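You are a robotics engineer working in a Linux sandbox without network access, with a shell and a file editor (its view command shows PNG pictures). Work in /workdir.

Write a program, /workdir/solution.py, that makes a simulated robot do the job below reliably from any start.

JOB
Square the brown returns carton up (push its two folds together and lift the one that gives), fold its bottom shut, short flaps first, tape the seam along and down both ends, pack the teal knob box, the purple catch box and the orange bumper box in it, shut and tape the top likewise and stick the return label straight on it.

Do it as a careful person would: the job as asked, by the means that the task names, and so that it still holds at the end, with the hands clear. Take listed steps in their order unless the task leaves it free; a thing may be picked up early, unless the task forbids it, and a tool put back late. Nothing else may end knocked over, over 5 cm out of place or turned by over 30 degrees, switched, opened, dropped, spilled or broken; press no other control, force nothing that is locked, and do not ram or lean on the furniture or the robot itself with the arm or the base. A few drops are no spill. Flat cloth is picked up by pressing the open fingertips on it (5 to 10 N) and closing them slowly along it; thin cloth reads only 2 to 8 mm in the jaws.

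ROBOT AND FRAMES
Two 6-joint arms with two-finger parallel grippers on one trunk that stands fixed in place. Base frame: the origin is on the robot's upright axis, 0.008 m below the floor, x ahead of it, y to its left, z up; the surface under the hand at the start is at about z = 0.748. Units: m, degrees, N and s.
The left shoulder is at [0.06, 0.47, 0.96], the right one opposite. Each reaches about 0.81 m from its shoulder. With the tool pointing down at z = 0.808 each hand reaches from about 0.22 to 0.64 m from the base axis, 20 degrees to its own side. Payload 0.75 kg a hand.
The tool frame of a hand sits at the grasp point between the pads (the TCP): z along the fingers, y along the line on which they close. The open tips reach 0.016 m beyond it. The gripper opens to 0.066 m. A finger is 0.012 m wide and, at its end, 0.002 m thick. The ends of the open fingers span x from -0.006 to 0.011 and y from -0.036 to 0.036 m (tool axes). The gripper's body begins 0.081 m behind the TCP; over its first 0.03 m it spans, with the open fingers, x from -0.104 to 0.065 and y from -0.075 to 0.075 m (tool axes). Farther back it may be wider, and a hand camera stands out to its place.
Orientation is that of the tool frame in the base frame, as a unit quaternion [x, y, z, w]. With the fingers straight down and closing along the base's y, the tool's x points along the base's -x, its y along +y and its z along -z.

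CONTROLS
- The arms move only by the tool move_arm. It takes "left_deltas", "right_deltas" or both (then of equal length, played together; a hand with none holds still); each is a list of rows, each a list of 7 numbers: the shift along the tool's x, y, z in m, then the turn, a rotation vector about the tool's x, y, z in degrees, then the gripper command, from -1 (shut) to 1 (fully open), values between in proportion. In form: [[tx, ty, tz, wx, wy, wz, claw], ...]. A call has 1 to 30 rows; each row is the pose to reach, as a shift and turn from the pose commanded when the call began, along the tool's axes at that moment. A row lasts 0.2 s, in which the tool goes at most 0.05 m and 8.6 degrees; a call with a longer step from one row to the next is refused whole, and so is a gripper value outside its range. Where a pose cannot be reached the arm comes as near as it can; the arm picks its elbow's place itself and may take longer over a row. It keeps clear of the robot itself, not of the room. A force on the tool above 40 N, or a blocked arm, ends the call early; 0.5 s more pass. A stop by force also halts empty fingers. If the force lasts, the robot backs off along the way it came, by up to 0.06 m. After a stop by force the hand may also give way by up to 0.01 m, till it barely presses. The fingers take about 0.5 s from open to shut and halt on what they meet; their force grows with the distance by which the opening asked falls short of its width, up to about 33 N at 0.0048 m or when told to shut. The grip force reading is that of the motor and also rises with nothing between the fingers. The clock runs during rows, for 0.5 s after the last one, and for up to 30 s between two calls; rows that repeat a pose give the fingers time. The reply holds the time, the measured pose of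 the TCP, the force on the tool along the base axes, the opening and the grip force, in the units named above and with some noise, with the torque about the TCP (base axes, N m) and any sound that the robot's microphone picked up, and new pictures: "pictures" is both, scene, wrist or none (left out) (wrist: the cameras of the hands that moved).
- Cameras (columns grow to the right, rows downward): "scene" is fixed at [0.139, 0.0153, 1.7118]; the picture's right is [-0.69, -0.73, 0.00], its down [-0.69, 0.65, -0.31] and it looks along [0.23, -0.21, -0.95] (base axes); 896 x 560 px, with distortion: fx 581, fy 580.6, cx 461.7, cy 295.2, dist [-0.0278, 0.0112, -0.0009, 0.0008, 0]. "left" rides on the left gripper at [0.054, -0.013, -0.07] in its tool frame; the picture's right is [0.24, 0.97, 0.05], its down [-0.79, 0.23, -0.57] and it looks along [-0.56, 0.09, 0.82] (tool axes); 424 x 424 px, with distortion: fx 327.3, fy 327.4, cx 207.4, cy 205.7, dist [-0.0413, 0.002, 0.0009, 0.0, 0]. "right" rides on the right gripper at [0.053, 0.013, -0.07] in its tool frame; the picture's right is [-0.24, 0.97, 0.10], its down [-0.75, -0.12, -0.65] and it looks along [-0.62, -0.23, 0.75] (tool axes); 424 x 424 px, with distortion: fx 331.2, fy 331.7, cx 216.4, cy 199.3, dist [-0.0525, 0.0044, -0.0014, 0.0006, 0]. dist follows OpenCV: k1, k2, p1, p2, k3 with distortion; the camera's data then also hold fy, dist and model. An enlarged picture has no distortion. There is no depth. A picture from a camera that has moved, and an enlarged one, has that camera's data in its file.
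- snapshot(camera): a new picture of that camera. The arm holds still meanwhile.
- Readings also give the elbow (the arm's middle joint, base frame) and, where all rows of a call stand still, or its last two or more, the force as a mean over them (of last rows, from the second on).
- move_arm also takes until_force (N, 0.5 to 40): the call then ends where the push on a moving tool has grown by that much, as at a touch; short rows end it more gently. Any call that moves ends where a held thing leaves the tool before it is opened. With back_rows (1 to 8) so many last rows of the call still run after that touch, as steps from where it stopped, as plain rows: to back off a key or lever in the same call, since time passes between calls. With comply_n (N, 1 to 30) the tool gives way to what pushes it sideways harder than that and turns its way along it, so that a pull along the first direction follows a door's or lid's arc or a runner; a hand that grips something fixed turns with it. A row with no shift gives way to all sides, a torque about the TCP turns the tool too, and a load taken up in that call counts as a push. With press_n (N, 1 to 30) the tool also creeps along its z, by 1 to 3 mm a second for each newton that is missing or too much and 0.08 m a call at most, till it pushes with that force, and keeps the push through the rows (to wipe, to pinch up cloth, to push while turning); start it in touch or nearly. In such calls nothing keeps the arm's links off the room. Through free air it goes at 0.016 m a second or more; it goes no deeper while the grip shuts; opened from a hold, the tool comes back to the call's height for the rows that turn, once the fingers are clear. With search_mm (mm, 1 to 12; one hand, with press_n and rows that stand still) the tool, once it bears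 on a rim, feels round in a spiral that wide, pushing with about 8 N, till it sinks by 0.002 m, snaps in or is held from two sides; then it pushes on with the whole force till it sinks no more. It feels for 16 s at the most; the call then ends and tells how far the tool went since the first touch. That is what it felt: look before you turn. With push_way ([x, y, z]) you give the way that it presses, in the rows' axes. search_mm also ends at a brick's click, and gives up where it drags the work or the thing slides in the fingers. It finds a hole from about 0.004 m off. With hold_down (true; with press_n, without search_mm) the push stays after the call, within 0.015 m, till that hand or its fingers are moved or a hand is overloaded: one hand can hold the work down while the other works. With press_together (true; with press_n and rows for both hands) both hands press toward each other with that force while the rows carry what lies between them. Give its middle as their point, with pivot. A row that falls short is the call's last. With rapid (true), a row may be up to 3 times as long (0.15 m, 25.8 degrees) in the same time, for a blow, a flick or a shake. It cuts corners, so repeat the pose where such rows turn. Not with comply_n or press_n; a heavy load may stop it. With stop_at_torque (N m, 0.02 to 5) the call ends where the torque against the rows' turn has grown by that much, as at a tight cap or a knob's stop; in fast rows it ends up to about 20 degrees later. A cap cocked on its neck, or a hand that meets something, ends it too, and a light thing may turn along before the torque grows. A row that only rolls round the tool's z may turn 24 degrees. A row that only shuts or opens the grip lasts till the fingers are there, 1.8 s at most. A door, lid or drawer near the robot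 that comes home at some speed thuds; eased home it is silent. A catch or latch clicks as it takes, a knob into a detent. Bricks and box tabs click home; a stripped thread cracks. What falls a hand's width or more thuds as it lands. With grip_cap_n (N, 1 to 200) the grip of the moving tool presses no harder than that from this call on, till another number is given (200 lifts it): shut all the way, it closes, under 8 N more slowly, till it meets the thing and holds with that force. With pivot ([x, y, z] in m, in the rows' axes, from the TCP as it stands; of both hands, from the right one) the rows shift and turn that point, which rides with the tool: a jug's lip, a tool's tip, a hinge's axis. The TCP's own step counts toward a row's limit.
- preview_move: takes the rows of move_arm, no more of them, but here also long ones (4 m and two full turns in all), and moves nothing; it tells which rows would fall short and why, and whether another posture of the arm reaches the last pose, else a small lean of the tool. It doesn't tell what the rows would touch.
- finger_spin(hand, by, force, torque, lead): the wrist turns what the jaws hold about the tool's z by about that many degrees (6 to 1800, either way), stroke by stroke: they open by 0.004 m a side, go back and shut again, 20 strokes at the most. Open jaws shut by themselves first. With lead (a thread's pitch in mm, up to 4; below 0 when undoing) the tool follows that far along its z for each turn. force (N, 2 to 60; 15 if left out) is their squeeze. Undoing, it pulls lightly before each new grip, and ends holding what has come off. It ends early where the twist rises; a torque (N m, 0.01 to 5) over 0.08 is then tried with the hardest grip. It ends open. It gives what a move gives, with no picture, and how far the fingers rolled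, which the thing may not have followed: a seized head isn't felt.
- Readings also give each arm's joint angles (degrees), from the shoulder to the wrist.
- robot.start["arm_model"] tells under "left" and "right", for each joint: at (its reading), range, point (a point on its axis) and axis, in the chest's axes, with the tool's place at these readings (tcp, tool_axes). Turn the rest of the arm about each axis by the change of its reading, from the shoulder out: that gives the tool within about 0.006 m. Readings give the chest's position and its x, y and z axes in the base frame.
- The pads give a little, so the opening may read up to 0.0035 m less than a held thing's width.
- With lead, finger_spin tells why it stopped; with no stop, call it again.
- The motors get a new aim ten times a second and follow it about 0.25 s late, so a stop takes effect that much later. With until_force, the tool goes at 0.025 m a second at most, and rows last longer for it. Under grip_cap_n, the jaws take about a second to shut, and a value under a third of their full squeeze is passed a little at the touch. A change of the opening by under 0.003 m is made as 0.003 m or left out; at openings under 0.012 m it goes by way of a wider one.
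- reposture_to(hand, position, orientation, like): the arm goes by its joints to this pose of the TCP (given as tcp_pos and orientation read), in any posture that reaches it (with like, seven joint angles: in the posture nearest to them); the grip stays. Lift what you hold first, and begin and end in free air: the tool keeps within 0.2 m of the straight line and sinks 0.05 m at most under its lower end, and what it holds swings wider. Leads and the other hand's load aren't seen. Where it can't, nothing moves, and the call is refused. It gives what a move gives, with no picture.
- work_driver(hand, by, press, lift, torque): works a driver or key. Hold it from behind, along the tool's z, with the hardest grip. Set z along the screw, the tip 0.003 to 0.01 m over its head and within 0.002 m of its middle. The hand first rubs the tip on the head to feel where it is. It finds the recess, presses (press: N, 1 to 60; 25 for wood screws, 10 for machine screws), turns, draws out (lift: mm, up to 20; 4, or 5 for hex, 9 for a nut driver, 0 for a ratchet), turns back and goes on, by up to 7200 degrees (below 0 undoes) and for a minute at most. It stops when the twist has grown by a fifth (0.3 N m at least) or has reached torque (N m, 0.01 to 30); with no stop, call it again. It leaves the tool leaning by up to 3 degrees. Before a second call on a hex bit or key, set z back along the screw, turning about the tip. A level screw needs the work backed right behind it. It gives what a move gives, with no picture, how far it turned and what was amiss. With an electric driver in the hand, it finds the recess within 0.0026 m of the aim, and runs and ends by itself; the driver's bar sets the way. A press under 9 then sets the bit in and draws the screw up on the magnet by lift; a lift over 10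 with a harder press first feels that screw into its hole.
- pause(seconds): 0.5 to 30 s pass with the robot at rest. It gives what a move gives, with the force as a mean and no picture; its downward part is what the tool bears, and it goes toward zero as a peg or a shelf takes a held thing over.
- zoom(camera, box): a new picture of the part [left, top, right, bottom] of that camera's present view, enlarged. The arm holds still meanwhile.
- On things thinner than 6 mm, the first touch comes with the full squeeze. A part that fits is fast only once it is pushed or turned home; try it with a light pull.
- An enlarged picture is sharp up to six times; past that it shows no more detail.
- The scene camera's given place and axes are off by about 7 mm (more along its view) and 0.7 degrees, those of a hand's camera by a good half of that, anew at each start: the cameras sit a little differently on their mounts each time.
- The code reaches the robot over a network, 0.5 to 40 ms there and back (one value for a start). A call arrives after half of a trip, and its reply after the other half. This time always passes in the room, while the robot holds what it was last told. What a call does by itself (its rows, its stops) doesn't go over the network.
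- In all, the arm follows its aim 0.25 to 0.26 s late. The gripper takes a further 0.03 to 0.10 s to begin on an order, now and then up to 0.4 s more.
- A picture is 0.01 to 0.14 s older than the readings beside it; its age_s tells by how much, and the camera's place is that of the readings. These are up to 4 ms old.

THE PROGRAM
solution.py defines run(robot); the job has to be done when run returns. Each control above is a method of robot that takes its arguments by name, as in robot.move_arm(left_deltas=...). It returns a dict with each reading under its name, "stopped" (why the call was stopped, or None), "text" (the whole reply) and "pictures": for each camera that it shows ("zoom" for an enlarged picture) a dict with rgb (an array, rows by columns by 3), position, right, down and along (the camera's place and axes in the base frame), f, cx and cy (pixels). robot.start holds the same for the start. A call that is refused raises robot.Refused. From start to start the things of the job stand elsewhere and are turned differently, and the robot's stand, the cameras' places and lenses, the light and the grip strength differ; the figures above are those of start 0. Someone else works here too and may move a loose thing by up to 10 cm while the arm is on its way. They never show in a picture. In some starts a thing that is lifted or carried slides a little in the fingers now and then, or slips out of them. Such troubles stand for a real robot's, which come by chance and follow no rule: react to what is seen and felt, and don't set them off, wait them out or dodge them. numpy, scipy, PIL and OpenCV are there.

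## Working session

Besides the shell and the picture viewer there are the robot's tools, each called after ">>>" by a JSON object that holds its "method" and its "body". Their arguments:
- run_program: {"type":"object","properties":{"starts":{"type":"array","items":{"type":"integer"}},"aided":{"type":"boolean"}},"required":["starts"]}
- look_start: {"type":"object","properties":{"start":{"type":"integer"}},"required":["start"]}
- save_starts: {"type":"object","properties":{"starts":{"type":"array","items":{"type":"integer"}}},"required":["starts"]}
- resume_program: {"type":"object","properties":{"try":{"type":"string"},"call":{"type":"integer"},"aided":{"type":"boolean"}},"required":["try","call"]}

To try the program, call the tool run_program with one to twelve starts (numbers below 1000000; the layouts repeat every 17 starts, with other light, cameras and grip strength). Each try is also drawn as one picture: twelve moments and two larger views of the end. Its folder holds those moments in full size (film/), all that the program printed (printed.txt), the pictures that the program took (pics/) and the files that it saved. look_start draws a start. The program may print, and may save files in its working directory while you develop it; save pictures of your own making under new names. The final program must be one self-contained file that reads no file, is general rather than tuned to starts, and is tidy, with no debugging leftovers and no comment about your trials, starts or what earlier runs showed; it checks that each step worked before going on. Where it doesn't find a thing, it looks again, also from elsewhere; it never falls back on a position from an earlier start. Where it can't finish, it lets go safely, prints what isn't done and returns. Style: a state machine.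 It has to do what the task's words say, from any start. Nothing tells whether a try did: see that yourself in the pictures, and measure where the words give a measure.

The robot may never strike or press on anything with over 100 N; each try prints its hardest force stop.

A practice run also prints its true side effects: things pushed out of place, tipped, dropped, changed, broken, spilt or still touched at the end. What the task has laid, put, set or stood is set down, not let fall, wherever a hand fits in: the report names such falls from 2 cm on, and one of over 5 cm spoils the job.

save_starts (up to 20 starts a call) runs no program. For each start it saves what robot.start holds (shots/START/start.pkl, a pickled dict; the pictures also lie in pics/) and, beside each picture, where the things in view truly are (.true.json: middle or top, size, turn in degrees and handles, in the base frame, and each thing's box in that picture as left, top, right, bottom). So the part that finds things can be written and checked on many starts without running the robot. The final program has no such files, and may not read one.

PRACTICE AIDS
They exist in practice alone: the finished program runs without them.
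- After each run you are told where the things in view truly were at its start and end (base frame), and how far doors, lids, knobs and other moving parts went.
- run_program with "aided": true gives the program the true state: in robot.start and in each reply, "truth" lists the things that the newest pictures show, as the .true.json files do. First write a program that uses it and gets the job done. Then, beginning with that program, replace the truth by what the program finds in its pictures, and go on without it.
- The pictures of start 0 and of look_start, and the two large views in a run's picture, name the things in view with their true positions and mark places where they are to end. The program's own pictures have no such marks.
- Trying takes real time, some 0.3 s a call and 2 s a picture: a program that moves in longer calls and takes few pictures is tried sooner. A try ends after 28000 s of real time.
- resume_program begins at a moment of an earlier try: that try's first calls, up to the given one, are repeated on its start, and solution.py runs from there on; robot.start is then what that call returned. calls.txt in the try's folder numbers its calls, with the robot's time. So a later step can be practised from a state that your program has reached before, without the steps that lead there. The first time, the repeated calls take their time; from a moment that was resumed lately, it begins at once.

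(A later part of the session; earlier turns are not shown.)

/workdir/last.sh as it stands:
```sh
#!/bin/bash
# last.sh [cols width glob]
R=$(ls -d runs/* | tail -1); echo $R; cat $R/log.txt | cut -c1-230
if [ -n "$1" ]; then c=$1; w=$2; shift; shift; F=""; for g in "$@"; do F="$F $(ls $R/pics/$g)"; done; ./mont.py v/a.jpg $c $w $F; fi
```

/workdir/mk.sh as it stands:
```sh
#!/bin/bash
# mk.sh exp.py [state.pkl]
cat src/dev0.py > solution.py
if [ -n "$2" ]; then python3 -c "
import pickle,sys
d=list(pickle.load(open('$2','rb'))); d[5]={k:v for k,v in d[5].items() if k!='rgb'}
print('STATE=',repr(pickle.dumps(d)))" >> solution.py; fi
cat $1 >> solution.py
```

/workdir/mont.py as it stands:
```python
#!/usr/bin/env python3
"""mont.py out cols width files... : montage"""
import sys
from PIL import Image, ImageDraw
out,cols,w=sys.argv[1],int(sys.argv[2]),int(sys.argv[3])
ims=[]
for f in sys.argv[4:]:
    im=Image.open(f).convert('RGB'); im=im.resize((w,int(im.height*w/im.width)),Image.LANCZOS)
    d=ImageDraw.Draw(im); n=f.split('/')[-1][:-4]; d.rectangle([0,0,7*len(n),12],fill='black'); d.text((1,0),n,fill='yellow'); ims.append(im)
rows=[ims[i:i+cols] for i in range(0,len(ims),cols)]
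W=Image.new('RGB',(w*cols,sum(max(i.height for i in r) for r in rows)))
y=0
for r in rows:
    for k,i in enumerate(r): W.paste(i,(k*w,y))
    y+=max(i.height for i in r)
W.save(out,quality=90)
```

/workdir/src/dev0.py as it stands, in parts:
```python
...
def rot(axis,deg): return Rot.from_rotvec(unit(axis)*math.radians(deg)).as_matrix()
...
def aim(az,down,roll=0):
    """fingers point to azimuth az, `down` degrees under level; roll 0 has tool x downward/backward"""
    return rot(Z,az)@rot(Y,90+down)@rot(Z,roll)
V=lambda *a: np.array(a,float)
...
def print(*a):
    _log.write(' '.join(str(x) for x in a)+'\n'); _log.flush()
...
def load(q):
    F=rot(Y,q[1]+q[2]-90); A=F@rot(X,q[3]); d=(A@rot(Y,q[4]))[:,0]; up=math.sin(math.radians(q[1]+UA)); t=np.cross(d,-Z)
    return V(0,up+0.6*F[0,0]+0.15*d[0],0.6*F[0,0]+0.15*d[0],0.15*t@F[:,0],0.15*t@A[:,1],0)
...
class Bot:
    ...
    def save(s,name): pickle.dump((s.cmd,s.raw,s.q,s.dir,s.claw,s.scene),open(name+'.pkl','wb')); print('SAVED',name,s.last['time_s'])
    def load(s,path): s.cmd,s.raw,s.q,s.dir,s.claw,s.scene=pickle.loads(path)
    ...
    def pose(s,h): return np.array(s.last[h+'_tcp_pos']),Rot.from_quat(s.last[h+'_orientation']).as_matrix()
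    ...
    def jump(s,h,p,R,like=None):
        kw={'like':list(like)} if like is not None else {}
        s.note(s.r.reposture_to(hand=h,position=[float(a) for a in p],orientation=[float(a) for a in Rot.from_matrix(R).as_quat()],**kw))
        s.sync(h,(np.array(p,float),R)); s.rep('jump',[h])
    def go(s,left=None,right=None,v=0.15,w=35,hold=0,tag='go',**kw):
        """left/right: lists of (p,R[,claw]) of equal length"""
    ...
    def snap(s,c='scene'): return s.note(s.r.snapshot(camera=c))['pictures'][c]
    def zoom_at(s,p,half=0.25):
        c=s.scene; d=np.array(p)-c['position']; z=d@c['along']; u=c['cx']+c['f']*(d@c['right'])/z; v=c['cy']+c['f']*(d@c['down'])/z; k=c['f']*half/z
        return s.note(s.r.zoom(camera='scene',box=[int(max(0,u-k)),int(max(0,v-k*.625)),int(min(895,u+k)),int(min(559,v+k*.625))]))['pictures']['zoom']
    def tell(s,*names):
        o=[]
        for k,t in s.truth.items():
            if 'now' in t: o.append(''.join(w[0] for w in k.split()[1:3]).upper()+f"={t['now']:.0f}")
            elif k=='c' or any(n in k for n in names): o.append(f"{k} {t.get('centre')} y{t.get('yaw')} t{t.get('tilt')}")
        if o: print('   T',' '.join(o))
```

>>> {"method": "run_program", "body": {"starts": [2], "aided": true}}

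```text
start 2: the program ran to its end; ended at 89 s after 57 calls; force stops 0; side effects: none; picture: runs/016_start2/film.png
truly, at the start (base frame, m): brown returns carton middle [0.443, 0.002, 0.745], turned -88.0 degrees; teal knob box middle [0.247, 0.131, 0.761], turned -127.0 degrees; brown returns carton inside top [0.398, 0.0, 0.822], turned -88.0 degrees; purple catch box middle [0.381, 0.179, 0.76], turned -142.0 degrees; orange bumper box middle [0.232, 0.265, 0.758], turned 21.0 degrees; return label middle [0.503, 0.23, 0.818], turned -66.0 degrees; door panel middle [0.395, 0.372, 0.758], turned 7.0 degrees; brown returns carton back bottom flap middle [0.359, -0.151, 0.754], turned to 0.0 degrees (shut 90.0, open 0.0); label feeder middle [0.527, 0.24, 0.781], turned -66.0 degrees; press-in hinge middle [0.521, 0.408, 0.779], turned -41.0 degrees; brown returns carton front bottom flap middle [0.354, -0.001, 0.745], turned to 0.0 degrees (shut 90.0, open 0.0); brown returns carton back wall middle [0.448, -0.148, 0.754], turned to 178.0 degrees (shut 90.0, open 0.0); brown returns carton left bottom flap middle [0.357, 0.034, 0.752], turned to 0.0 degrees (shut 90.0, open 0.0); door panel middle [0.252, 0.357, 0.758], turned 10.0 degrees; plain stile middle [0.342, 0.469, 0.753], turned -172.0 degrees; brown returns carton left wall middle [0.441, 0.037, 0.752], turned to 2.0 degrees (shut 90.0, open 0.0)
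truly, at the end (base frame, m): brown returns carton middle [0.443, 0.002, 0.745], turned -88.0 degrees; teal knob box middle [0.247, 0.131, 0.761], turned -127.0 degrees; brown returns carton inside top [0.398, 0.0, 0.822], turned -88.0 degrees; purple catch box middle [0.381, 0.179, 0.76], turned -142.0 degrees; orange bumper box middle [0.232, 0.265, 0.758], turned 21.0 degrees; return label middle [0.503, 0.23, 0.818], turned -66.0 degrees; red tape gun middle [0.47, -0.433, 0.772], turned 11.0 degrees; door panel middle [0.395, 0.372, 0.758], turned 7.0 degrees; label feeder middle [0.527, 0.24, 0.781], turned -66.0 degrees; press-in hinge middle [0.521, 0.408, 0.779], turned -41.0 degrees; door panel middle [0.252, 0.357, 0.758], turned 10.0 degrees; plain stile middle [0.342, 0.469, 0.753], turned -172.0 degrees; brown returns carton back wall middle [0.448, -0.148, 0.754], turned to 178.0 degrees (shut 90.0, open 0.0); brown returns carton back bottom flap middle [0.359, -0.151, 0.754], turned to 0.0 degrees (shut 90.0, open 0.0); brown returns carton back top flap middle [0.536, -0.145, 0.754], turned to 0.0 degrees (shut 90.0, open 0.0); brown returns carton left wall middle [0.441, 0.037, 0.752], turned to 2.0 degrees (shut 90.0, open 0.0)
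truly, parts that move: brown returns carton back bottom flap turns from 90 (shut) to 0 (open) degrees: 0 at the start, 0 to 0 on the way, 0 at the end; brown returns carton front bottom flap turns from 90 (shut) to 0 (open) degrees: 0 at the start, 0 to 0 on the way, 0 at the end; brown returns carton back wall turns from 90 (shut) to 0 (open) degrees: 178 at the start, 178 to 178 on the way, 178 at the end; brown returns carton left bottom flap turns from 90 (shut) to 0 (open) degrees: 0 at the start, 0 to 0 on the way, 0 at the end; brown returns carton left wall turns from 90 (shut) to 0 (open) degrees: 2 at the start, 2 to 2 on the way, 2 at the end; brown returns carton back top flap turns from 90 (shut) to 0 (open) degrees: 0 at the start, 0 to 0 on the way, 0 at the end
```

```bash
cd /workdir; ./last.sh 4 400 '*_zoom.png'
```

```text
runs/016_start2
90 -0.045 -0.006 0.0216 27.4 [1.3, 0.5, -10.2] [-0.18, -0.09, 0.1]
   T c [0.443, 0.002, 0.745] y-88.0 t0 red tape gun [0.468, -0.43, 0.823] y13.0 t21 BW=178 BB=0 BT=0 LW=2
[0.0, -0.2, 1.6] [-0.11, 0.01, -0.04]
   T c [0.443, 0.002, 0.745] y-88.0 t0 red tape gun [0.47, -0.43, 0.808] y13.0 t15 BW=178 BB=0 BT=0 LW=2
70 -0.045 -0.006 0.0219 27.2 [4.1, 0.6, -10.3] [-0.15, 0.48, 0.12]
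   T c [0.443, 0.002, 0.745] y-88.0 t0 red tape gun [0.469, -0.431, 0.825] y12.0 t17 BW=178 BB=0 BT=0 LW=2
[0.7, 0.0, 3.0] [-0.14, 0.03, 0.13]
   T c [0.443, 0.002, 0.745] y-88.0 t0 red tape gun [0.47, -0.43, 0.808] y12.0 t14 BW=178 BB=0 BT=0 LW=2
90 -0.045 0.014 0.0216 27.3 [1.0, 0.5, -9.2] [-0.1, 0.02, -0.01]
   T c [0.443, 0.002, 0.745] y-88.0 t0 red tape gun [0.462, -0.432, 0.821] y12.0 t21 BW=178 BB=0 BT=0 LW=2
[0.8, 0.5, 3.4] [-0.11, -0.02, -0.04]
   T c [0.443, 0.002, 0.745] y-88.0 t0 red tape gun [0.466, -0.432, 0.808] y12.0 t15 BW=178 BB=0 BT=0 LW=2
110 -0.06 -0.006 0.0216 27.0 [1.2, 0.3, -9.9] [-0.17, -0.1, 0.08]
   T c [0.443, 0.002, 0.745] y-88.0 t0 red tape gun [0.47, -0.434, 0.818] y11.0 t19 BB=0 BW=178 BT=0 LW=2
[0.9, 0.4, 2.0] [-0.11, 0.02, -0.02]
   T c [0.443, 0.002, 0.745] y-88.0 t0 red tape gun [0.471, -0.434, 0.805] y10.0 t14 BB=0 BW=178 BT=0 LW=2
70 -0.045 0.004 0.0216 27.3 [1.2, -0.6, -12.4] [-0.14, 0.02, -0.07]
   T c [0.443, 0.002, 0.745] y-88.0 t0 red tape gun [0.466, -0.434, 0.821] y11.0 t20 BW=178 BB=0 BT=0 LW=2
[0.3, 0.3, 2.7] [-0.13, -0.03, 0.04]
   T c [0.443, 0.002, 0.745] y-88.0 t0 red tape gun [0.47, -0.434, 0.81] y10.0 t15 BW=178 BB=0 BT=0 LW=2
```

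View /workdir/v/a.jpg

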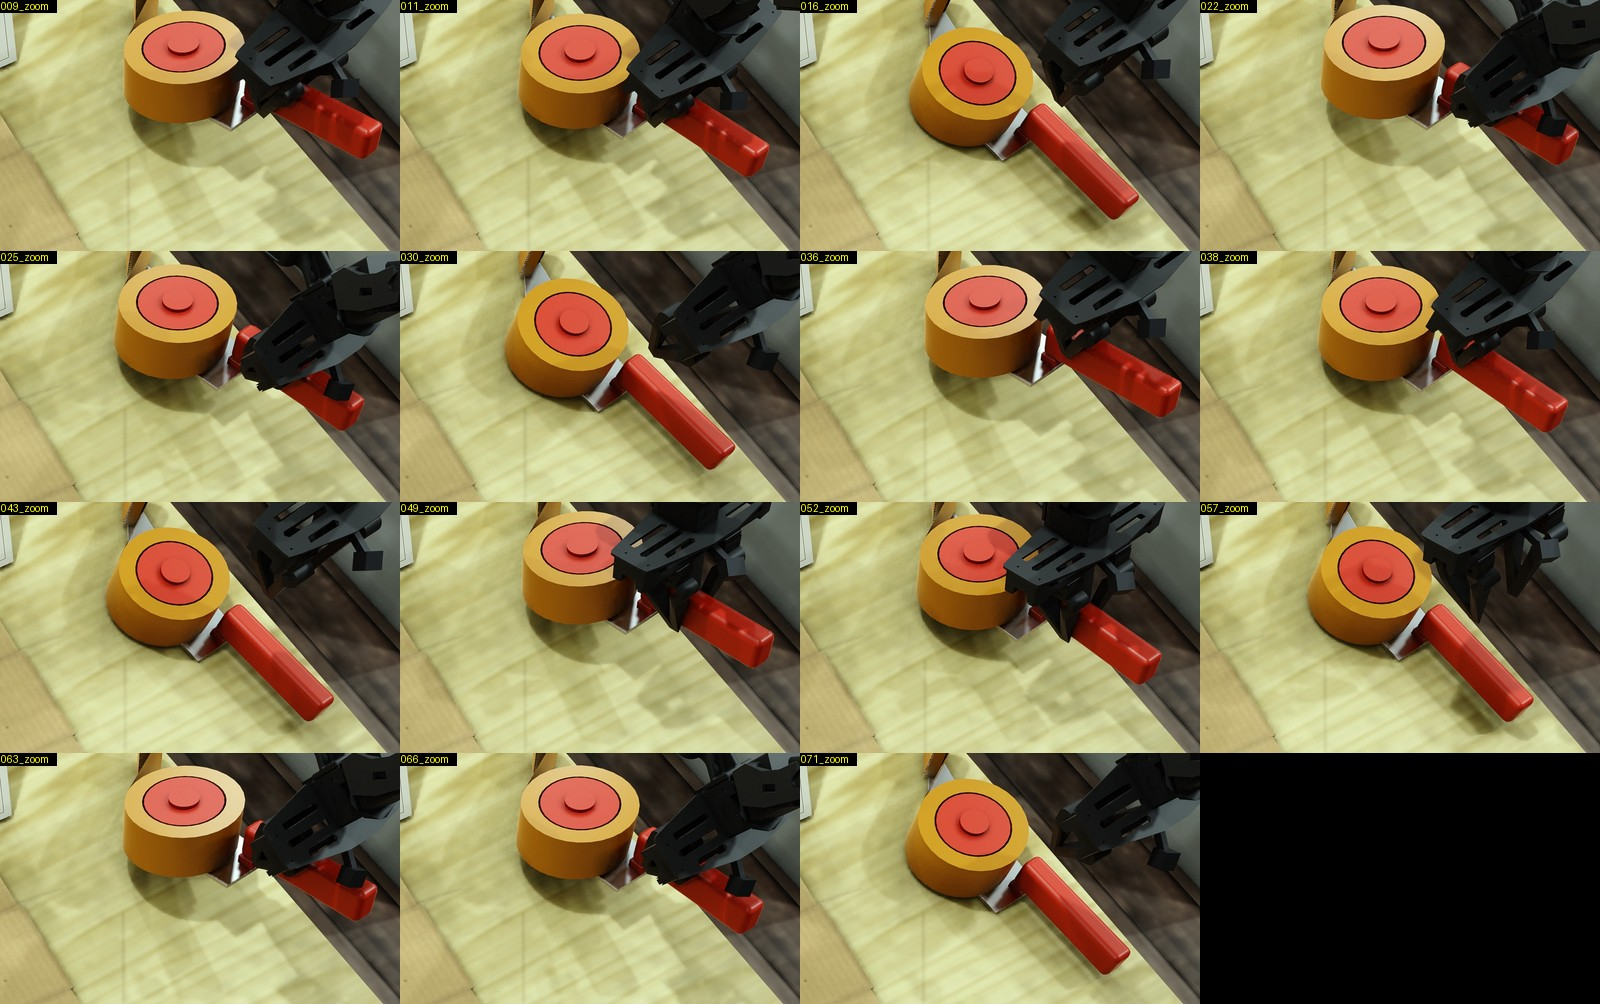

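```bash
cd /workdir; cat >> src/dev0.py <<'E'
def gun_rel(b,h='right'):
    t=b.truth.get('red tape gun')
    if not t: return print('no gun')
    p,R=b.pose(h); c=R.T@(V(*t['centre'])-p); k=R.T@(V(*t['handles'][0])-p); d=c-k
    print('   gun in tool: centre',c,'handle',k,'pivot %.1f'%math.degrees(math.atan2(-d[0],d[2])),'side %.1f'%(math.degrees(math.asin(d[1]/np.linalg.norm(d)))-10.4),t['foot_top_z'],t['centre'],[ (k,v) for k,v in t.items() if k not in('name','centre','size','yaw','tilt','foot_top_z','handles')],[v for k,v in b.truth.items() if 'tape' in k and 'gun' not in k])
E
cat > exp/e10.py <<'E'
def run(robot):
    b=Bot(robot); b.scene=b.snap(); zt=0.743
    p,R=b.pose('right')
    b.go(right=(p+0.1*Z,R),v=0.08)
    b.go(right=(p+0.2*Z,R),v=0.08,hold=3,pictures='both'); gun_rel(b)
    b.go(right=(p+0.3*Z,R),v=0.08,hold=3,pictures='both'); gun_rel(b)
    r=b.go(right=(p+0.27*Z,R),v=0.08,hold=3); print(r['right_moment'])
    Rgt=aim(0,28,0); grip=V(-0.075,-0.017,-0.003); roller=V(0.141,-0.051,0)
    def tool(pr,n,t,phi):
        c,s=math.cos(math.radians(phi)),math.sin(math.radians(phi)); x=c*n+s*t; y=s*n-c*t; Rg=np.column_stack([x,y,np.cross(x,y)])
        return pr+Rg@(grip-roller),Rg@Rgt
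    s=rot(Z,-125)@X; p0=V(0.5,-0.03,zt+0.012+0.012)
    b.jump('left',V(0.36,0.05,zt+0.08),aim(-60,45))
    b.go(right=tool(V(0.45,-0.3,0.88),-Z,s,-20),hold=2,pictures='both'); gun_rel(b)
    b.go(right=tool(p0+0.03*Z,-Z,s,-20),left=(V(0.36,0.05,zt+0.014),aim(-60,45),1),hold=2,pictures='both'); gun_rel(b)
    b.zoom_at(p0,0.3)
    b.save('s1')
E
./mk.sh exp/e10.py
```

```text
(no output)
```

>>> {"method": "resume_program", "body": {"try": "runs/015_start2", "call": 5, "aided": true}}

```text
start 2: the program ran to its end; ended at 26 s after 9 calls; force stops 0; side effects: w carton left bottom is still touched; w tape gun is still touched; picture: runs/017_start2/film.png
truly, at the start (base frame, m): brown returns carton middle [0.443, 0.002, 0.745], turned -88.0 degrees; teal knob box middle [0.247, 0.131, 0.761], turned -127.0 degrees; brown returns carton inside top [0.398, 0.0, 0.822], turned -88.0 degrees; purple catch box middle [0.381, 0.179, 0.76], turned -142.0 degrees; orange bumper box middle [0.232, 0.265, 0.758], turned 21.0 degrees; return label middle [0.503, 0.23, 0.818], turned -66.0 degrees; door panel middle [0.395, 0.372, 0.758], turned 7.0 degrees; brown returns carton back bottom flap middle [0.359, -0.151, 0.754], turned to 0.0 degrees (shut 90.0, open 0.0); label feeder middle [0.527, 0.24, 0.781], turned -66.0 degrees; press-in hinge middle [0.521, 0.408, 0.779], turned -41.0 degrees; brown returns carton front bottom flap middle [0.354, -0.001, 0.745], turned to 0.0 degrees (shut 90.0, open 0.0); brown returns carton back wall middle [0.448, -0.148, 0.754], turned to 178.0 degrees (shut 90.0, open 0.0); brown returns carton left bottom flap middle [0.357, 0.034, 0.752], turned to 0.0 degrees (shut 90.0, open 0.0); door panel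 middle [0.252, 0.357, 0.758], turned 10.0 degrees; plain stile middle [0.342, 0.469, 0.753], turned -172.0 degrees; brown returns carton left wall middle [0.441, 0.037, 0.752], turned to 2.0 degrees (shut 90.0, open 0.0)
truly, at the end (base frame, m): brown returns carton middle [0.448, -0.007, 0.745], turned -88.0 degrees; teal knob box middle [0.247, 0.131, 0.761], turned -127.0 degrees; brown returns carton inside top [0.404, -0.009, 0.822], turned -88.0 degrees; purple catch box middle [0.381, 0.179, 0.76], turned -142.0 degrees; orange bumper box middle [0.232, 0.265, 0.758], turned 21.0 degrees; return label middle [0.503, 0.23, 0.818], turned -66.0 degrees; brown returns carton left bottom flap middle [0.362, 0.025, 0.751], turned to 0.4 degrees (shut 90.0, open 0.0); brown returns carton front bottom flap middle [0.36, -0.01, 0.745], turned to -0.0 degrees (shut 90.0, open 0.0); brown returns carton left wall middle [0.447, 0.028, 0.752], turned to 2.0 degrees (shut 90.0, open 0.0); red tape gun middle [0.501, -0.037, 0.942], turned 49.0 degrees; brown returns carton left top flap middle [0.532, 0.031, 0.752], turned to 0.0 degrees (shut 90.0, open 0.0); brown returns carton front top flap middle [0.537, -0.004, 0.745], turned to 0.0 degrees (shut 90.0, open 0.0); brown returns carton back bottom flap middle [0.365, -0.16, 0.754], turned to 0.0 degrees (shut 90.0, open 0.0); brown returns carton back wall middle [0.454, -0.157, 0.754], turned to 178.0 degrees (shut 90.0, open 0.0); label feeder middle [0.527, 0.24, 0.781], turned -66.0 degrees; brown returns carton back top flap middle [0.543, -0.153, 0.754], turned to 0.0 degrees (shut 90.0, open 0.0)
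truly, parts that move: brown returns carton back bottom flap turns from 90 (shut) to 0 (open) degrees: 0 at the start, 0 to 0 on the way, 0 at the end; brown returns carton front bottom flap turns from 90 (shut) to 0 (open) degrees: 0 at the start, 0 to 0 on the way, -0 at the end; brown returns carton back wall turns from 90 (shut) to 0 (open) degrees: 178 at the start, 178 to 178 on the way, 178 at the end; brown returns carton left bottom flap turns from 90 (shut) to 0 (open) degrees: 0 at the start, 0 to 0.4 on the way, 0.4 at the end; brown returns carton left wall turns from 90 (shut) to 0 (open) degrees: 2 at the start, 2 to 2 on the way, 2 at the end; brown returns carton back top flap turns from 90 (shut) to 0 (open) degrees: 0 at the start, 0 to 0 on the way, 0 at the end; brown returns carton right wall turns from 90 (shut) to 0 (open) degrees: 2 at the start, 2 to 2 on the way, 2 at the end; brown returns carton right top flap turns from 90 (shut) to 0 (open) degrees: -0 at the start, -0 to -0 on the way, -0 at the end
```

```bash
cd /workdir; ./last.sh 4 400 '*_right.png' '*_scene.png' '*_left.png' '*_zoom.png';  tail -2 runs/$(ls runs | tail -1)/calls.txt
```

```text
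runs/017_start2
10.7 go r p[ 0.401 -0.463  0.869] e[-2  0  0] r0.7 F[ 3  2 -8] w22
13.2 go r p[ 0.402 -0.462  0.965] e[-2  1 -4] r1.2 F[  2   0 -10] w22
   gun in tool: centre [-0.04   0.018  0.064] handle [ 0.005  0.002 -0.018] pivot 28.6 side -0.5 [0.839, 1.03] [0.464, -0.427, 0.935] [] []
15.8 go r p[ 0.403 -0.464  1.065] e[-1 -1 -4] r1.2 F[ 1  0 -9] w22
   gun in tool: centre [-0.039  0.017  0.065] handle [ 0.005  0.    -0.018] pivot 28.2 side -0.5 [0.939, 1.13] [0.465, -0.43, 1.034] [] []
17.3 go r p[ 0.403 -0.464  1.038] e[-1 -1 -1] r0.6 F[ 0 -1  0] w22
[-0.25, 0.52, 0.07]
19.8 jump l p[0.361 0.052 0.821] e[ 1  2 -2] r0.7 F[-2 -1  2] w66
22.9 go r p[ 0.422 -0.334  1.094] e[-1 -2  0] r0.8 F[-10   0  -9] w22
   gun in tool: centre [-0.042  0.014  0.064] handle [ 0.005 -0.001 -0.018] pivot 29.8 side -1.7 [0.862, 1.193] [0.45, -0.307, 1.027] [] []
25.8 go l p[0.365 0.041 0.774] e[ 6 -9 17] r2.8 F[-7  9 22] w66
25.8 go r p[ 0.473 -0.064  1.009] e[-1 -2 -2] r1.0 F[-16 -11  -9] w22
   gun in tool: centre [-0.042  0.014  0.064] handle [ 0.004 -0.001 -0.018] pivot 29.5 side -1.4 [0.776, 1.108] [0.501, -0.037, 0.942] [] []
SAVED s1 25.8
13 25.8 s move_arm
14 25.9 s zoom
```

View /workdir/v/a.jpg

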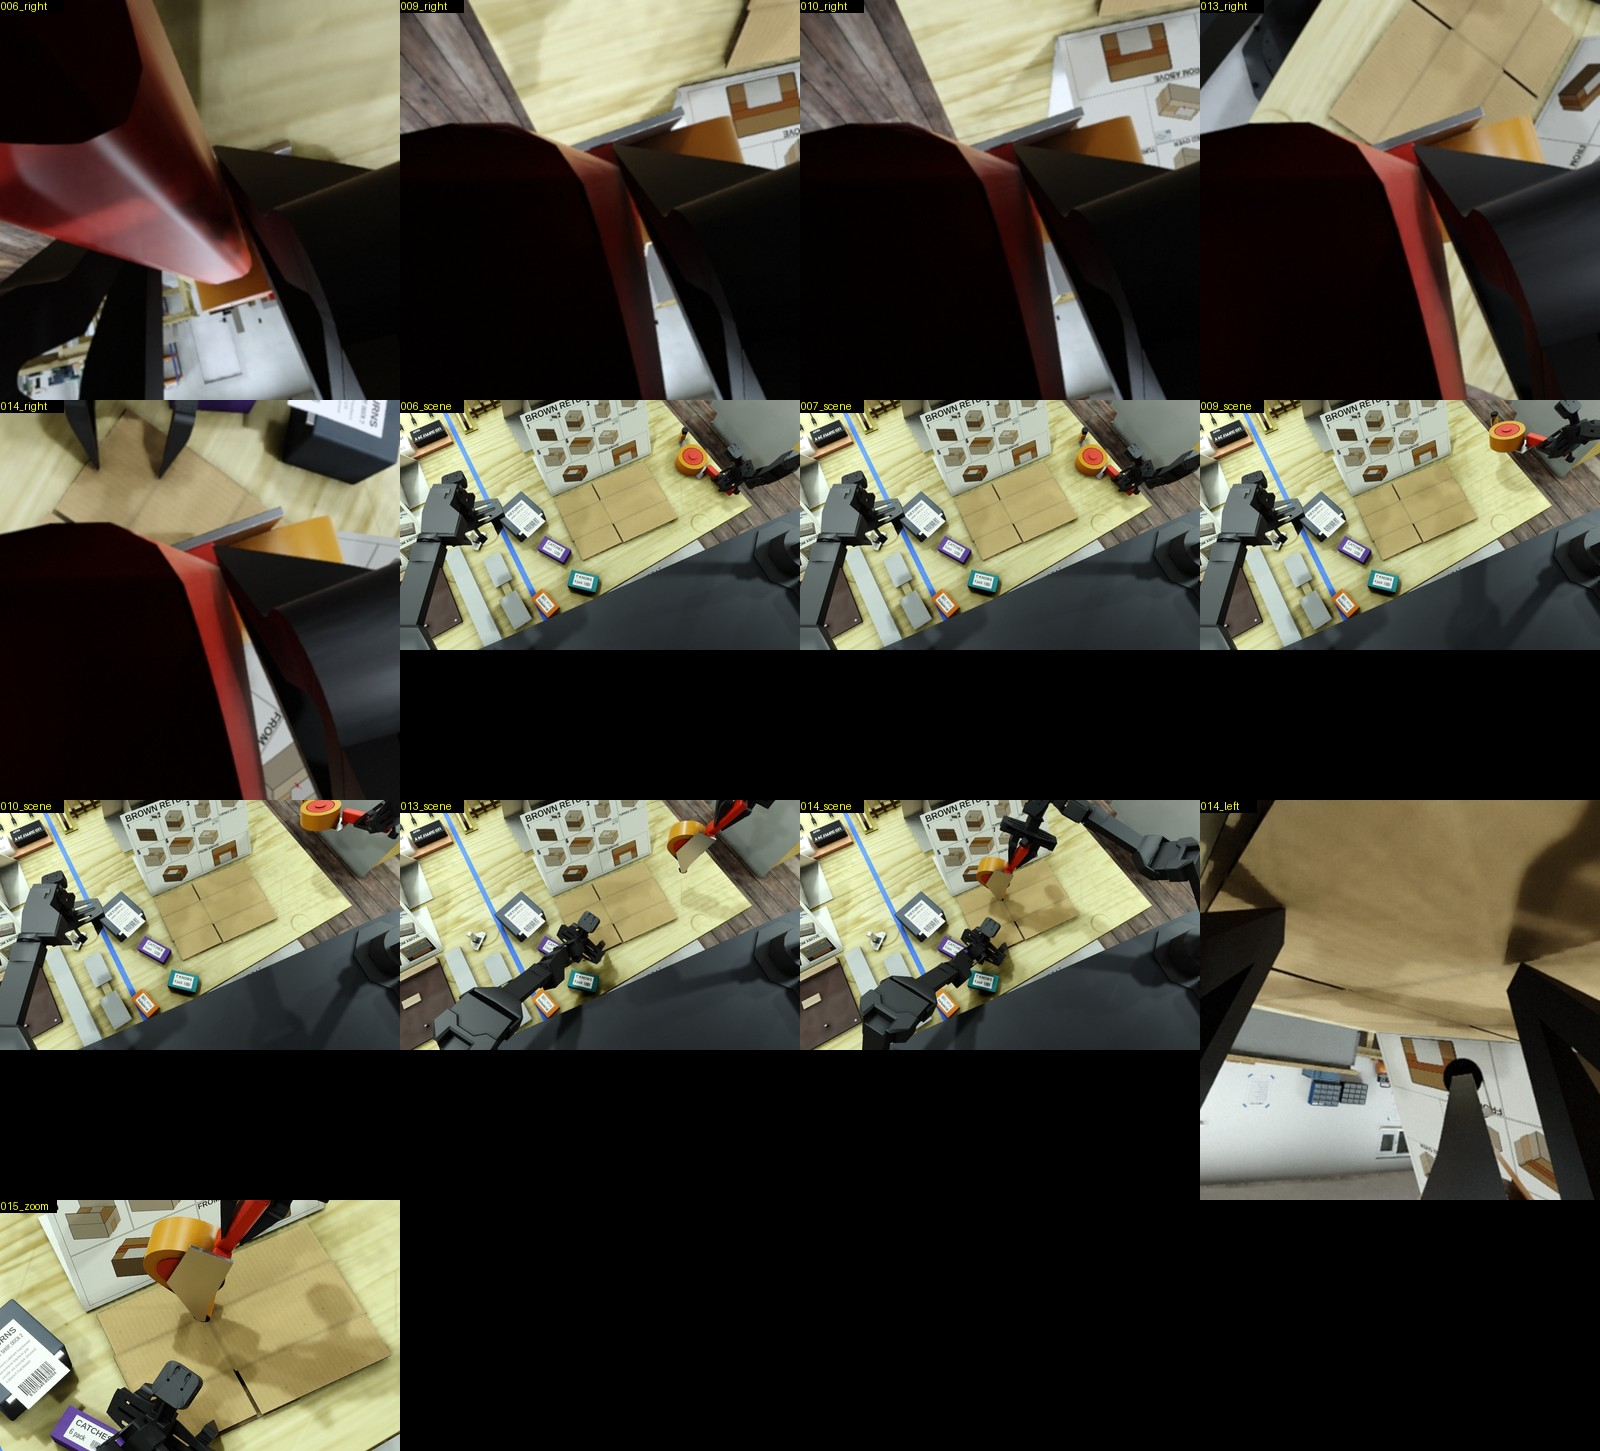

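```bash
cd /workdir; cat > exp/e11.py <<'E'
def run(robot):
    b=Bot(robot); b.load(STATE); zt=0.743
    Rgt=aim(0,28,0); grip=V(-0.075,-0.017,-0.003); roller=V(0.141,-0.051,0)
    def tool(pr,n,t,phi):
        c,s=math.cos(math.radians(phi)),math.sin(math.radians(phi)); x=c*n+s*t; y=s*n-c*t; Rg=np.column_stack([x,y,np.cross(x,y)])
        return pr+Rg@(grip-roller),Rg@Rgt
    s=rot(Z,-125)@X; p0=V(0.5,-0.03,zt+0.012+0.012+0.003)
    b.go(left=[(V(0.365,0.04,zt+0.05),aim(-60,45)),(V(0.37,0.03,zt+0.03),aim(-65,62)),(V(0.37,0.03,zt+0.016),aim(-65,62))],hold=1)
    def look():
        b.zoom_at(p0+0.08*s+0.03*Z,0.2); gun_rel(b); b.tell()
    b.go(right=tool(p0,-Z,s,-20),v=0.03,hold=2); look(); print(b.last['text'])
    b.go(right=tool(p0+0.05*s,-Z,s,-20),v=0.04,hold=2); look()
    b.go(right=tool(p0+0.15*s,-Z,s,-20),v=0.04,hold=2); look(); b.snap('left'); b.save('s1')
    for ph in (10,35,50,60):
        b.go(right=[tool(p0+0.15*s,-Z,s,a) for a in (ph-10,ph-5,ph)],v=0.1,hold=2); look(); b.snap('left')
    b.go(right=tool(p0+0.15*s+0.05*Z,-Z,s,60),v=0.04,hold=2); look(); b.snap('left')
    b.go(right=tool(p0+0.17*s+0.07*Z,-Z,s,0),v=0.1,hold=2); look(); b.snap('left')
E
./mk.sh exp/e11.py runs/017_start2/s1.pkl
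```

```text
(no output)
```

>>> {"method": "resume_program", "body": {"try": "runs/017_start2", "call": 13, "aided": true}}

```text
start 2: the program ran to its end; ended at 45 s after 26 calls; force stops 0; side effects: w tape gun is still touched; picture: runs/018_start2/film.png
truly, at the start (base frame, m): brown returns carton middle [0.443, 0.002, 0.745], turned -88.0 degrees; teal knob box middle [0.247, 0.131, 0.761], turned -127.0 degrees; brown returns carton inside top [0.398, 0.0, 0.822], turned -88.0 degrees; purple catch box middle [0.381, 0.179, 0.76], turned -142.0 degrees; orange bumper box middle [0.232, 0.265, 0.758], turned 21.0 degrees; return label middle [0.503, 0.23, 0.818], turned -66.0 degrees; door panel middle [0.395, 0.372, 0.758], turned 7.0 degrees; brown returns carton back bottom flap middle [0.359, -0.151, 0.754], turned to 0.0 degrees (shut 90.0, open 0.0); label feeder middle [0.527, 0.24, 0.781], turned -66.0 degrees; press-in hinge middle [0.521, 0.408, 0.779], turned -41.0 degrees; brown returns carton front bottom flap middle [0.354, -0.001, 0.745], turned to 0.0 degrees (shut 90.0, open 0.0); brown returns carton back wall middle [0.448, -0.148, 0.754], turned to 178.0 degrees (shut 90.0, open 0.0); brown returns carton left bottom flap middle [0.357, 0.034, 0.752], turned to 0.0 degrees (shut 90.0, open 0.0); door panel middle [0.252, 0.357, 0.758], turned 10.0 degrees; plain stile middle [0.342, 0.469, 0.753], turned -172.0 degrees; brown returns carton left wall middle [0.441, 0.037, 0.752], turned to 2.0 degrees (shut 90.0, open 0.0)
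truly, at the end (base frame, m): brown returns carton middle [0.447, -0.005, 0.745], turned -88.0 degrees; teal knob box middle [0.247, 0.131, 0.761], turned -127.0 degrees; brown returns carton inside top [0.403, -0.007, 0.822], turned -88.0 degrees; purple catch box middle [0.381, 0.179, 0.76], turned -142.0 degrees; orange bumper box middle [0.232, 0.265, 0.758], turned 21.0 degrees; return label middle [0.503, 0.23, 0.818], turned -66.0 degrees; brown returns carton left bottom flap middle [0.361, 0.027, 0.751], turned to 0.4 degrees (shut 90.0, open 0.0); brown returns carton front bottom flap middle [0.359, -0.008, 0.745], turned to 0.0 degrees (shut 90.0, open 0.0); brown returns carton left wall middle [0.446, 0.03, 0.752], turned to 2.0 degrees (shut 90.0, open 0.0); red tape gun middle [0.314, -0.295, 0.925], turned 54.0 degrees; brown returns carton left top flap middle [0.531, 0.033, 0.752], turned to 0.0 degrees (shut 90.0, open 0.0); brown returns carton front top flap middle [0.536, -0.002, 0.745], turned to -0.0 degrees (shut 90.0, open 0.0); brown returns carton back bottom flap middle [0.364, -0.158, 0.754], turned to 0.4 degrees (shut 90.0, open 0.0); brown returns carton back wall middle [0.453, -0.155, 0.754], turned to 178.0 degrees (shut 90.0, open 0.0); brown returns carton back top flap middle [0.542, -0.152, 0.754], turned to 0.0 degrees (shut 90.0, open 0.0); label feeder middle [0.527, 0.24, 0.781], turned -66.0 degrees
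truly, parts that move: brown returns carton back bottom flap turns from 90 (shut) to 0 (open) degrees: 0 at the start, 0 to 0.4 on the way, 0.4 at the end; brown returns carton front bottom flap turns from 90 (shut) to 0 (open) degrees: 0 at the start, 0 to 0 on the way, 0 at the end; brown returns carton back wall turns from 90 (shut) to 0 (open) degrees: 178 at the start, 178 to 178 on the way, 178 at the end; brown returns carton left bottom flap turns from 90 (shut) to 0 (open) degrees: 0 at the start, 0 to 0.4 on the way, 0.4 at the end; brown returns carton left wall turns from 90 (shut) to 0 (open) degrees: 2 at the start, 2 to 2 on the way, 2 at the end; brown returns carton back top flap turns from 90 (shut) to 0 (open) degrees: 0 at the start, 0 to 0 on the way, 0 at the end; brown returns carton left top flap turns from 90 (shut) to 0 (open) degrees: 0 at the start, 0 to 0 on the way, 0 at the end; brown returns carton front top flap turns from 90 (shut) to 0 (open) degrees: 0 at the start, 0 to 0 on the way, -0 at the end
```

```bash
cd /workdir; ./last.sh 4 400 '*_zoom.png' '0[2-9]*_left.png' ;  tail -2 runs/$(ls runs | tail -1)/calls.txt
```

```text
runs/018_start2
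27.0 go l p[0.365 0.038 0.789] e[-5  8 30] r14.0 F[-2  6  4] w66
   !! {'left hand out of reach, approached as far as the arm can': "row 3 (row 3: the arm can't take that pose from this posture; short by 0.005 m and 2.0 degrees)"}
29.0 go r p[ 0.473 -0.064  0.985] e[ 0 -1  1] r0.6 F[20 13  1] w22
   gun in tool: centre [-0.042  0.014  0.064] handle [ 0.004 -0.    -0.018] pivot 29.3 side -2.0 [0.752, 1.084] [0.501, -0.037, 0.918] [] []
   T c [0.447, -0.005, 0.745] y-88.0 t0 LB=0 FB=0 LW=2 LT=0 FT=0 BB=0 BW=178 BT=0
time_s: 29.0
left_tcp_pos: [0.3652, 0.0377, 0.7889]
left_orientation: [0.478, 0.805, -0.176, 0.305]
left_force: [-3.4, 5.9, 3.9]
left_mean force: [-3.1, 5.73, 3.72]
left_moment: [-0.26, 0.09, -0.05]
left_gripper_width: 0.066
left_grasp_force: 0.0
left_joint angles: [52.9, 33.6, 0.0, 108.8, -57.1, -6.1, 50.3]
left_elbow: [0.19, 0.2979, 1.1769]
right_tcp_pos: [0.473, -0.0641, 0.9852]
right_orientation: [0.249, 0.925, 0.228, -0.174]
right_force: [19.5, 13.2, 1.3]
right_mean force: [19.41, 12.39, 0.58]
right_moment: [-0.31, 0.24, 0.09]
right_gripper_width: 0.0216
right_grasp_force: 27.5
right_joint angles: [33.8, 42.7, 0.0, 45.0, 32.6, 85.7, 63.3]
right_elbow: [0.2651, -0.3319, 1.14]
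right joints allow a turn about the tool's z of: [110.0, -230.0]
chest position: [0.0002, 0.0001, 0.9601]
chest axes: [[1.0, 0.0, 0.0], [0.0, 1.0, 0.0], [0.0, 0.0, 1.0]]
31.3 go r p[ 0.444 -0.104  0.985] e[-1 -1  1] r0.4 F[15  8 -2] w22
   gun in tool: centre [-0.042  0.013  0.064] handle [ 0.005 -0.    -0.018] pivot 29.9 side -2.0 [0.752, 1.084] [0.472, -0.077, 0.918] [] []
   T c [0.447, -0.005, 0.745] y-88.0 t0 LB=0 FB=0 LW=2 LT=0 FT=0 BB=0 BW=178 BT=0
34.9 go r p[ 0.387 -0.188  0.984] e[-1 -2 -1] r0.2 F[11  5 -2] w22
   gun in tool: centre [-0.041  0.014  0.064] handle [ 0.005 -0.001 -0.018] pivot 29.4 side -1.6 [0.751, 1.083] [0.414, -0.16, 0.917] [] []
   T c [0.447, -0.005, 0.749] y-88.0 t2 LB=0 FB=0 LW=2 LT=0 FT=0 BB=0 BW=178 BT=0
SAVED s1 34.9
UNREACH right [ 0.452 -0.093  0.977]
UNREACH right [ 0.452 -0.093  0.977]
UNREACH right [ 0.452 -0.093  0.977]
36.6 go r p[ 0.443 -0.106  0.98 ] e[ -9 -13   3] r3.6 F[-7 -5 -4] w22
   !! {'right hand out of reach, approached as far as the arm can': 'row 6 (row 6: the arm is stretched; short by 0.019 m and 5.0 degrees)'}
   gun in tool: centre [-0.042  0.014  0.063] handle [ 0.005 -0.001 -0.018] pivot 30.0 side -1.4 [0.741, 1.065] [0.453, -0.107, 0.903] [] []
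   T c [0.447, -0.005, 0.745] y-88.0 t0 LB=0 FB=-0 LW=2 LT=0 FT=-0 BB=0 BW=178 BT=0
UNREACH right [ 0.462 -0.079  0.968]
UNREACH right [ 0.472 -0.065  0.96 ]
UNREACH right [ 0.482 -0.051  0.951]
UNREACH right [ 0.49  -0.039  0.94 ]
UNREACH right [ 0.499 -0.027  0.927]
UNREACH right [ 0.499 -0.027  0.927]
UNREACH right [ 0.499 -0.027  0.927]
37.4 go r p[ 0.442 -0.106  0.976] e[-56 -79  49] r28.0 F[5 4 2] w22
   !! {'right hand out of reach, approached as far as the arm can': 'row 1 (row 1: the arm is stretched; short by 0.019 m and 5.0 degrees)'}
   gun in tool: centre [-0.043  0.013  0.064] handle [ 0.004 -0.001 -0.018] pivot 29.8 side -2.0 [0.737, 1.061] [0.451, -0.107, 0.899] [] []
   T c [0.447, -0.005, 0.749] y-88.0 t2 LB=0 FB=-0 LW=2 LT=0 FT=-0 BB=0 BW=178 BT=0
UNREACH right [ 0.506 -0.016  0.914]
UNREACH right [ 0.513 -0.006  0.899]
UNREACH right [0.519 0.002 0.883]
UNREACH right [0.519 0.002 0.883]
UNREACH right [0.519 0.002 0.883]
38.2 go r p[ 0.442 -0.106  0.976] e[ -77 -108   93] r42.7 F[8 4 2] w22
   !! {'right hand out of reach, approached as far as the arm can': 'row 1 (row 1: the arm is stretched; short by 0.021 m and 5.0 degrees)'}
   gun in tool: centre [-0.043  0.014  0.064] handle [ 0.004 -0.    -0.018] pivot 29.8 side -1.7 [0.736, 1.061] [0.451, -0.107, 0.898] [] []
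   T c [0.447, -0.005, 0.749] y-88.0 t2 LB=0 FB=-0 LW=2 LT=0 FT=-0 BB=0 BW=178 BT=0
UNREACH right [0.519 0.002 0.883]
UNREACH right [0.524 0.01  0.866]
UNREACH right [0.529 0.016 0.849]
UNREACH right [0.529 0.016 0.849]
UNREACH right [0.529 0.016 0.849]
39.1 go r p[ 0.442 -0.106  0.976] e[ -87 -122  127] r52.7 F[9 5 2] w22
   !! {'right hand out of reach, approached as far as the arm can': 'row 2 (row 2: the arm is stretched; short by 0.019 m and 5.0 degrees)'}
   gun in tool: centre [-0.043  0.014  0.064] handle [ 0.004 -0.    -0.018] pivot 29.8 side -1.7 [0.736, 1.061] [0.451, -0.107, 0.898] [] []
   T c [0.447, -0.005, 0.749] y-88.0 t2 LB=0 FB=-0 LW=2 LT=0 FT=-0 BB=0 BW=178 BT=0
UNREACH right [0.529 0.016 0.856]
UNREACH right [0.529 0.016 0.863]
UNREACH right [0.529 0.016 0.87 ]
UNREACH right [0.529 0.016 0.877]
UNREACH right [0.529 0.016 0.884]
UNREACH right [0.529 0.016 0.891]
UNREACH right [0.529 0.016 0.899]
UNREACH right [0.529 0.016 0.899]
UNREACH right [0.529 0.016 0.899]
41.5 go r p[ 0.417 -0.138  0.995] e[-111 -154   96] r52.1 F[20 13 -1] w22
   gun in tool: centre [-0.043  0.014  0.063] handle [ 0.004  0.    -0.018] pivot 30.3 side -1.9 [0.755, 1.081] [0.426, -0.14, 0.918] [] []
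   T c [0.447, -0.005, 0.745] y-88.0 t0 LB=0 FB=-0 LW=2 LT=0 FT=-0 BB=0 BW=178 BT=0
UNREACH right [0.52  0.004 0.911]
UNREACH right [ 0.512 -0.008  0.923]
UNREACH right [ 0.503 -0.02   0.935]
UNREACH right [ 0.495 -0.032  0.947]
UNREACH right [ 0.487 -0.044  0.959]
UNREACH right [ 0.478 -0.056  0.971]
UNREACH right [ 0.47  -0.068  0.983]
UNREACH right [ 0.461 -0.08   0.995]
UNREACH right [ 0.453 -0.092  1.008]
UNREACH right [ 0.445 -0.104  1.02 ]
UNREACH right [ 0.436 -0.116  1.032]
45.1 go r p[ 0.271 -0.35   0.955] e[-148 -211 -101] r55.3 F[ 1  0 -1] w22
   gun in tool: centre [-0.037  0.015  0.065] handle [ 0.007 -0.    -0.018] pivot 28.1 side -1.2 [0.783, 1.066] [0.314, -0.295, 0.925] [] []
   T c [0.447, -0.005, 0.745] y-88.0 t0 LB=0 FB=0 LW=2 LT=0 FT=-0 BB=0 BW=178 BT=0
38 45.1 s zoom
39 45.1 s snapshot
```

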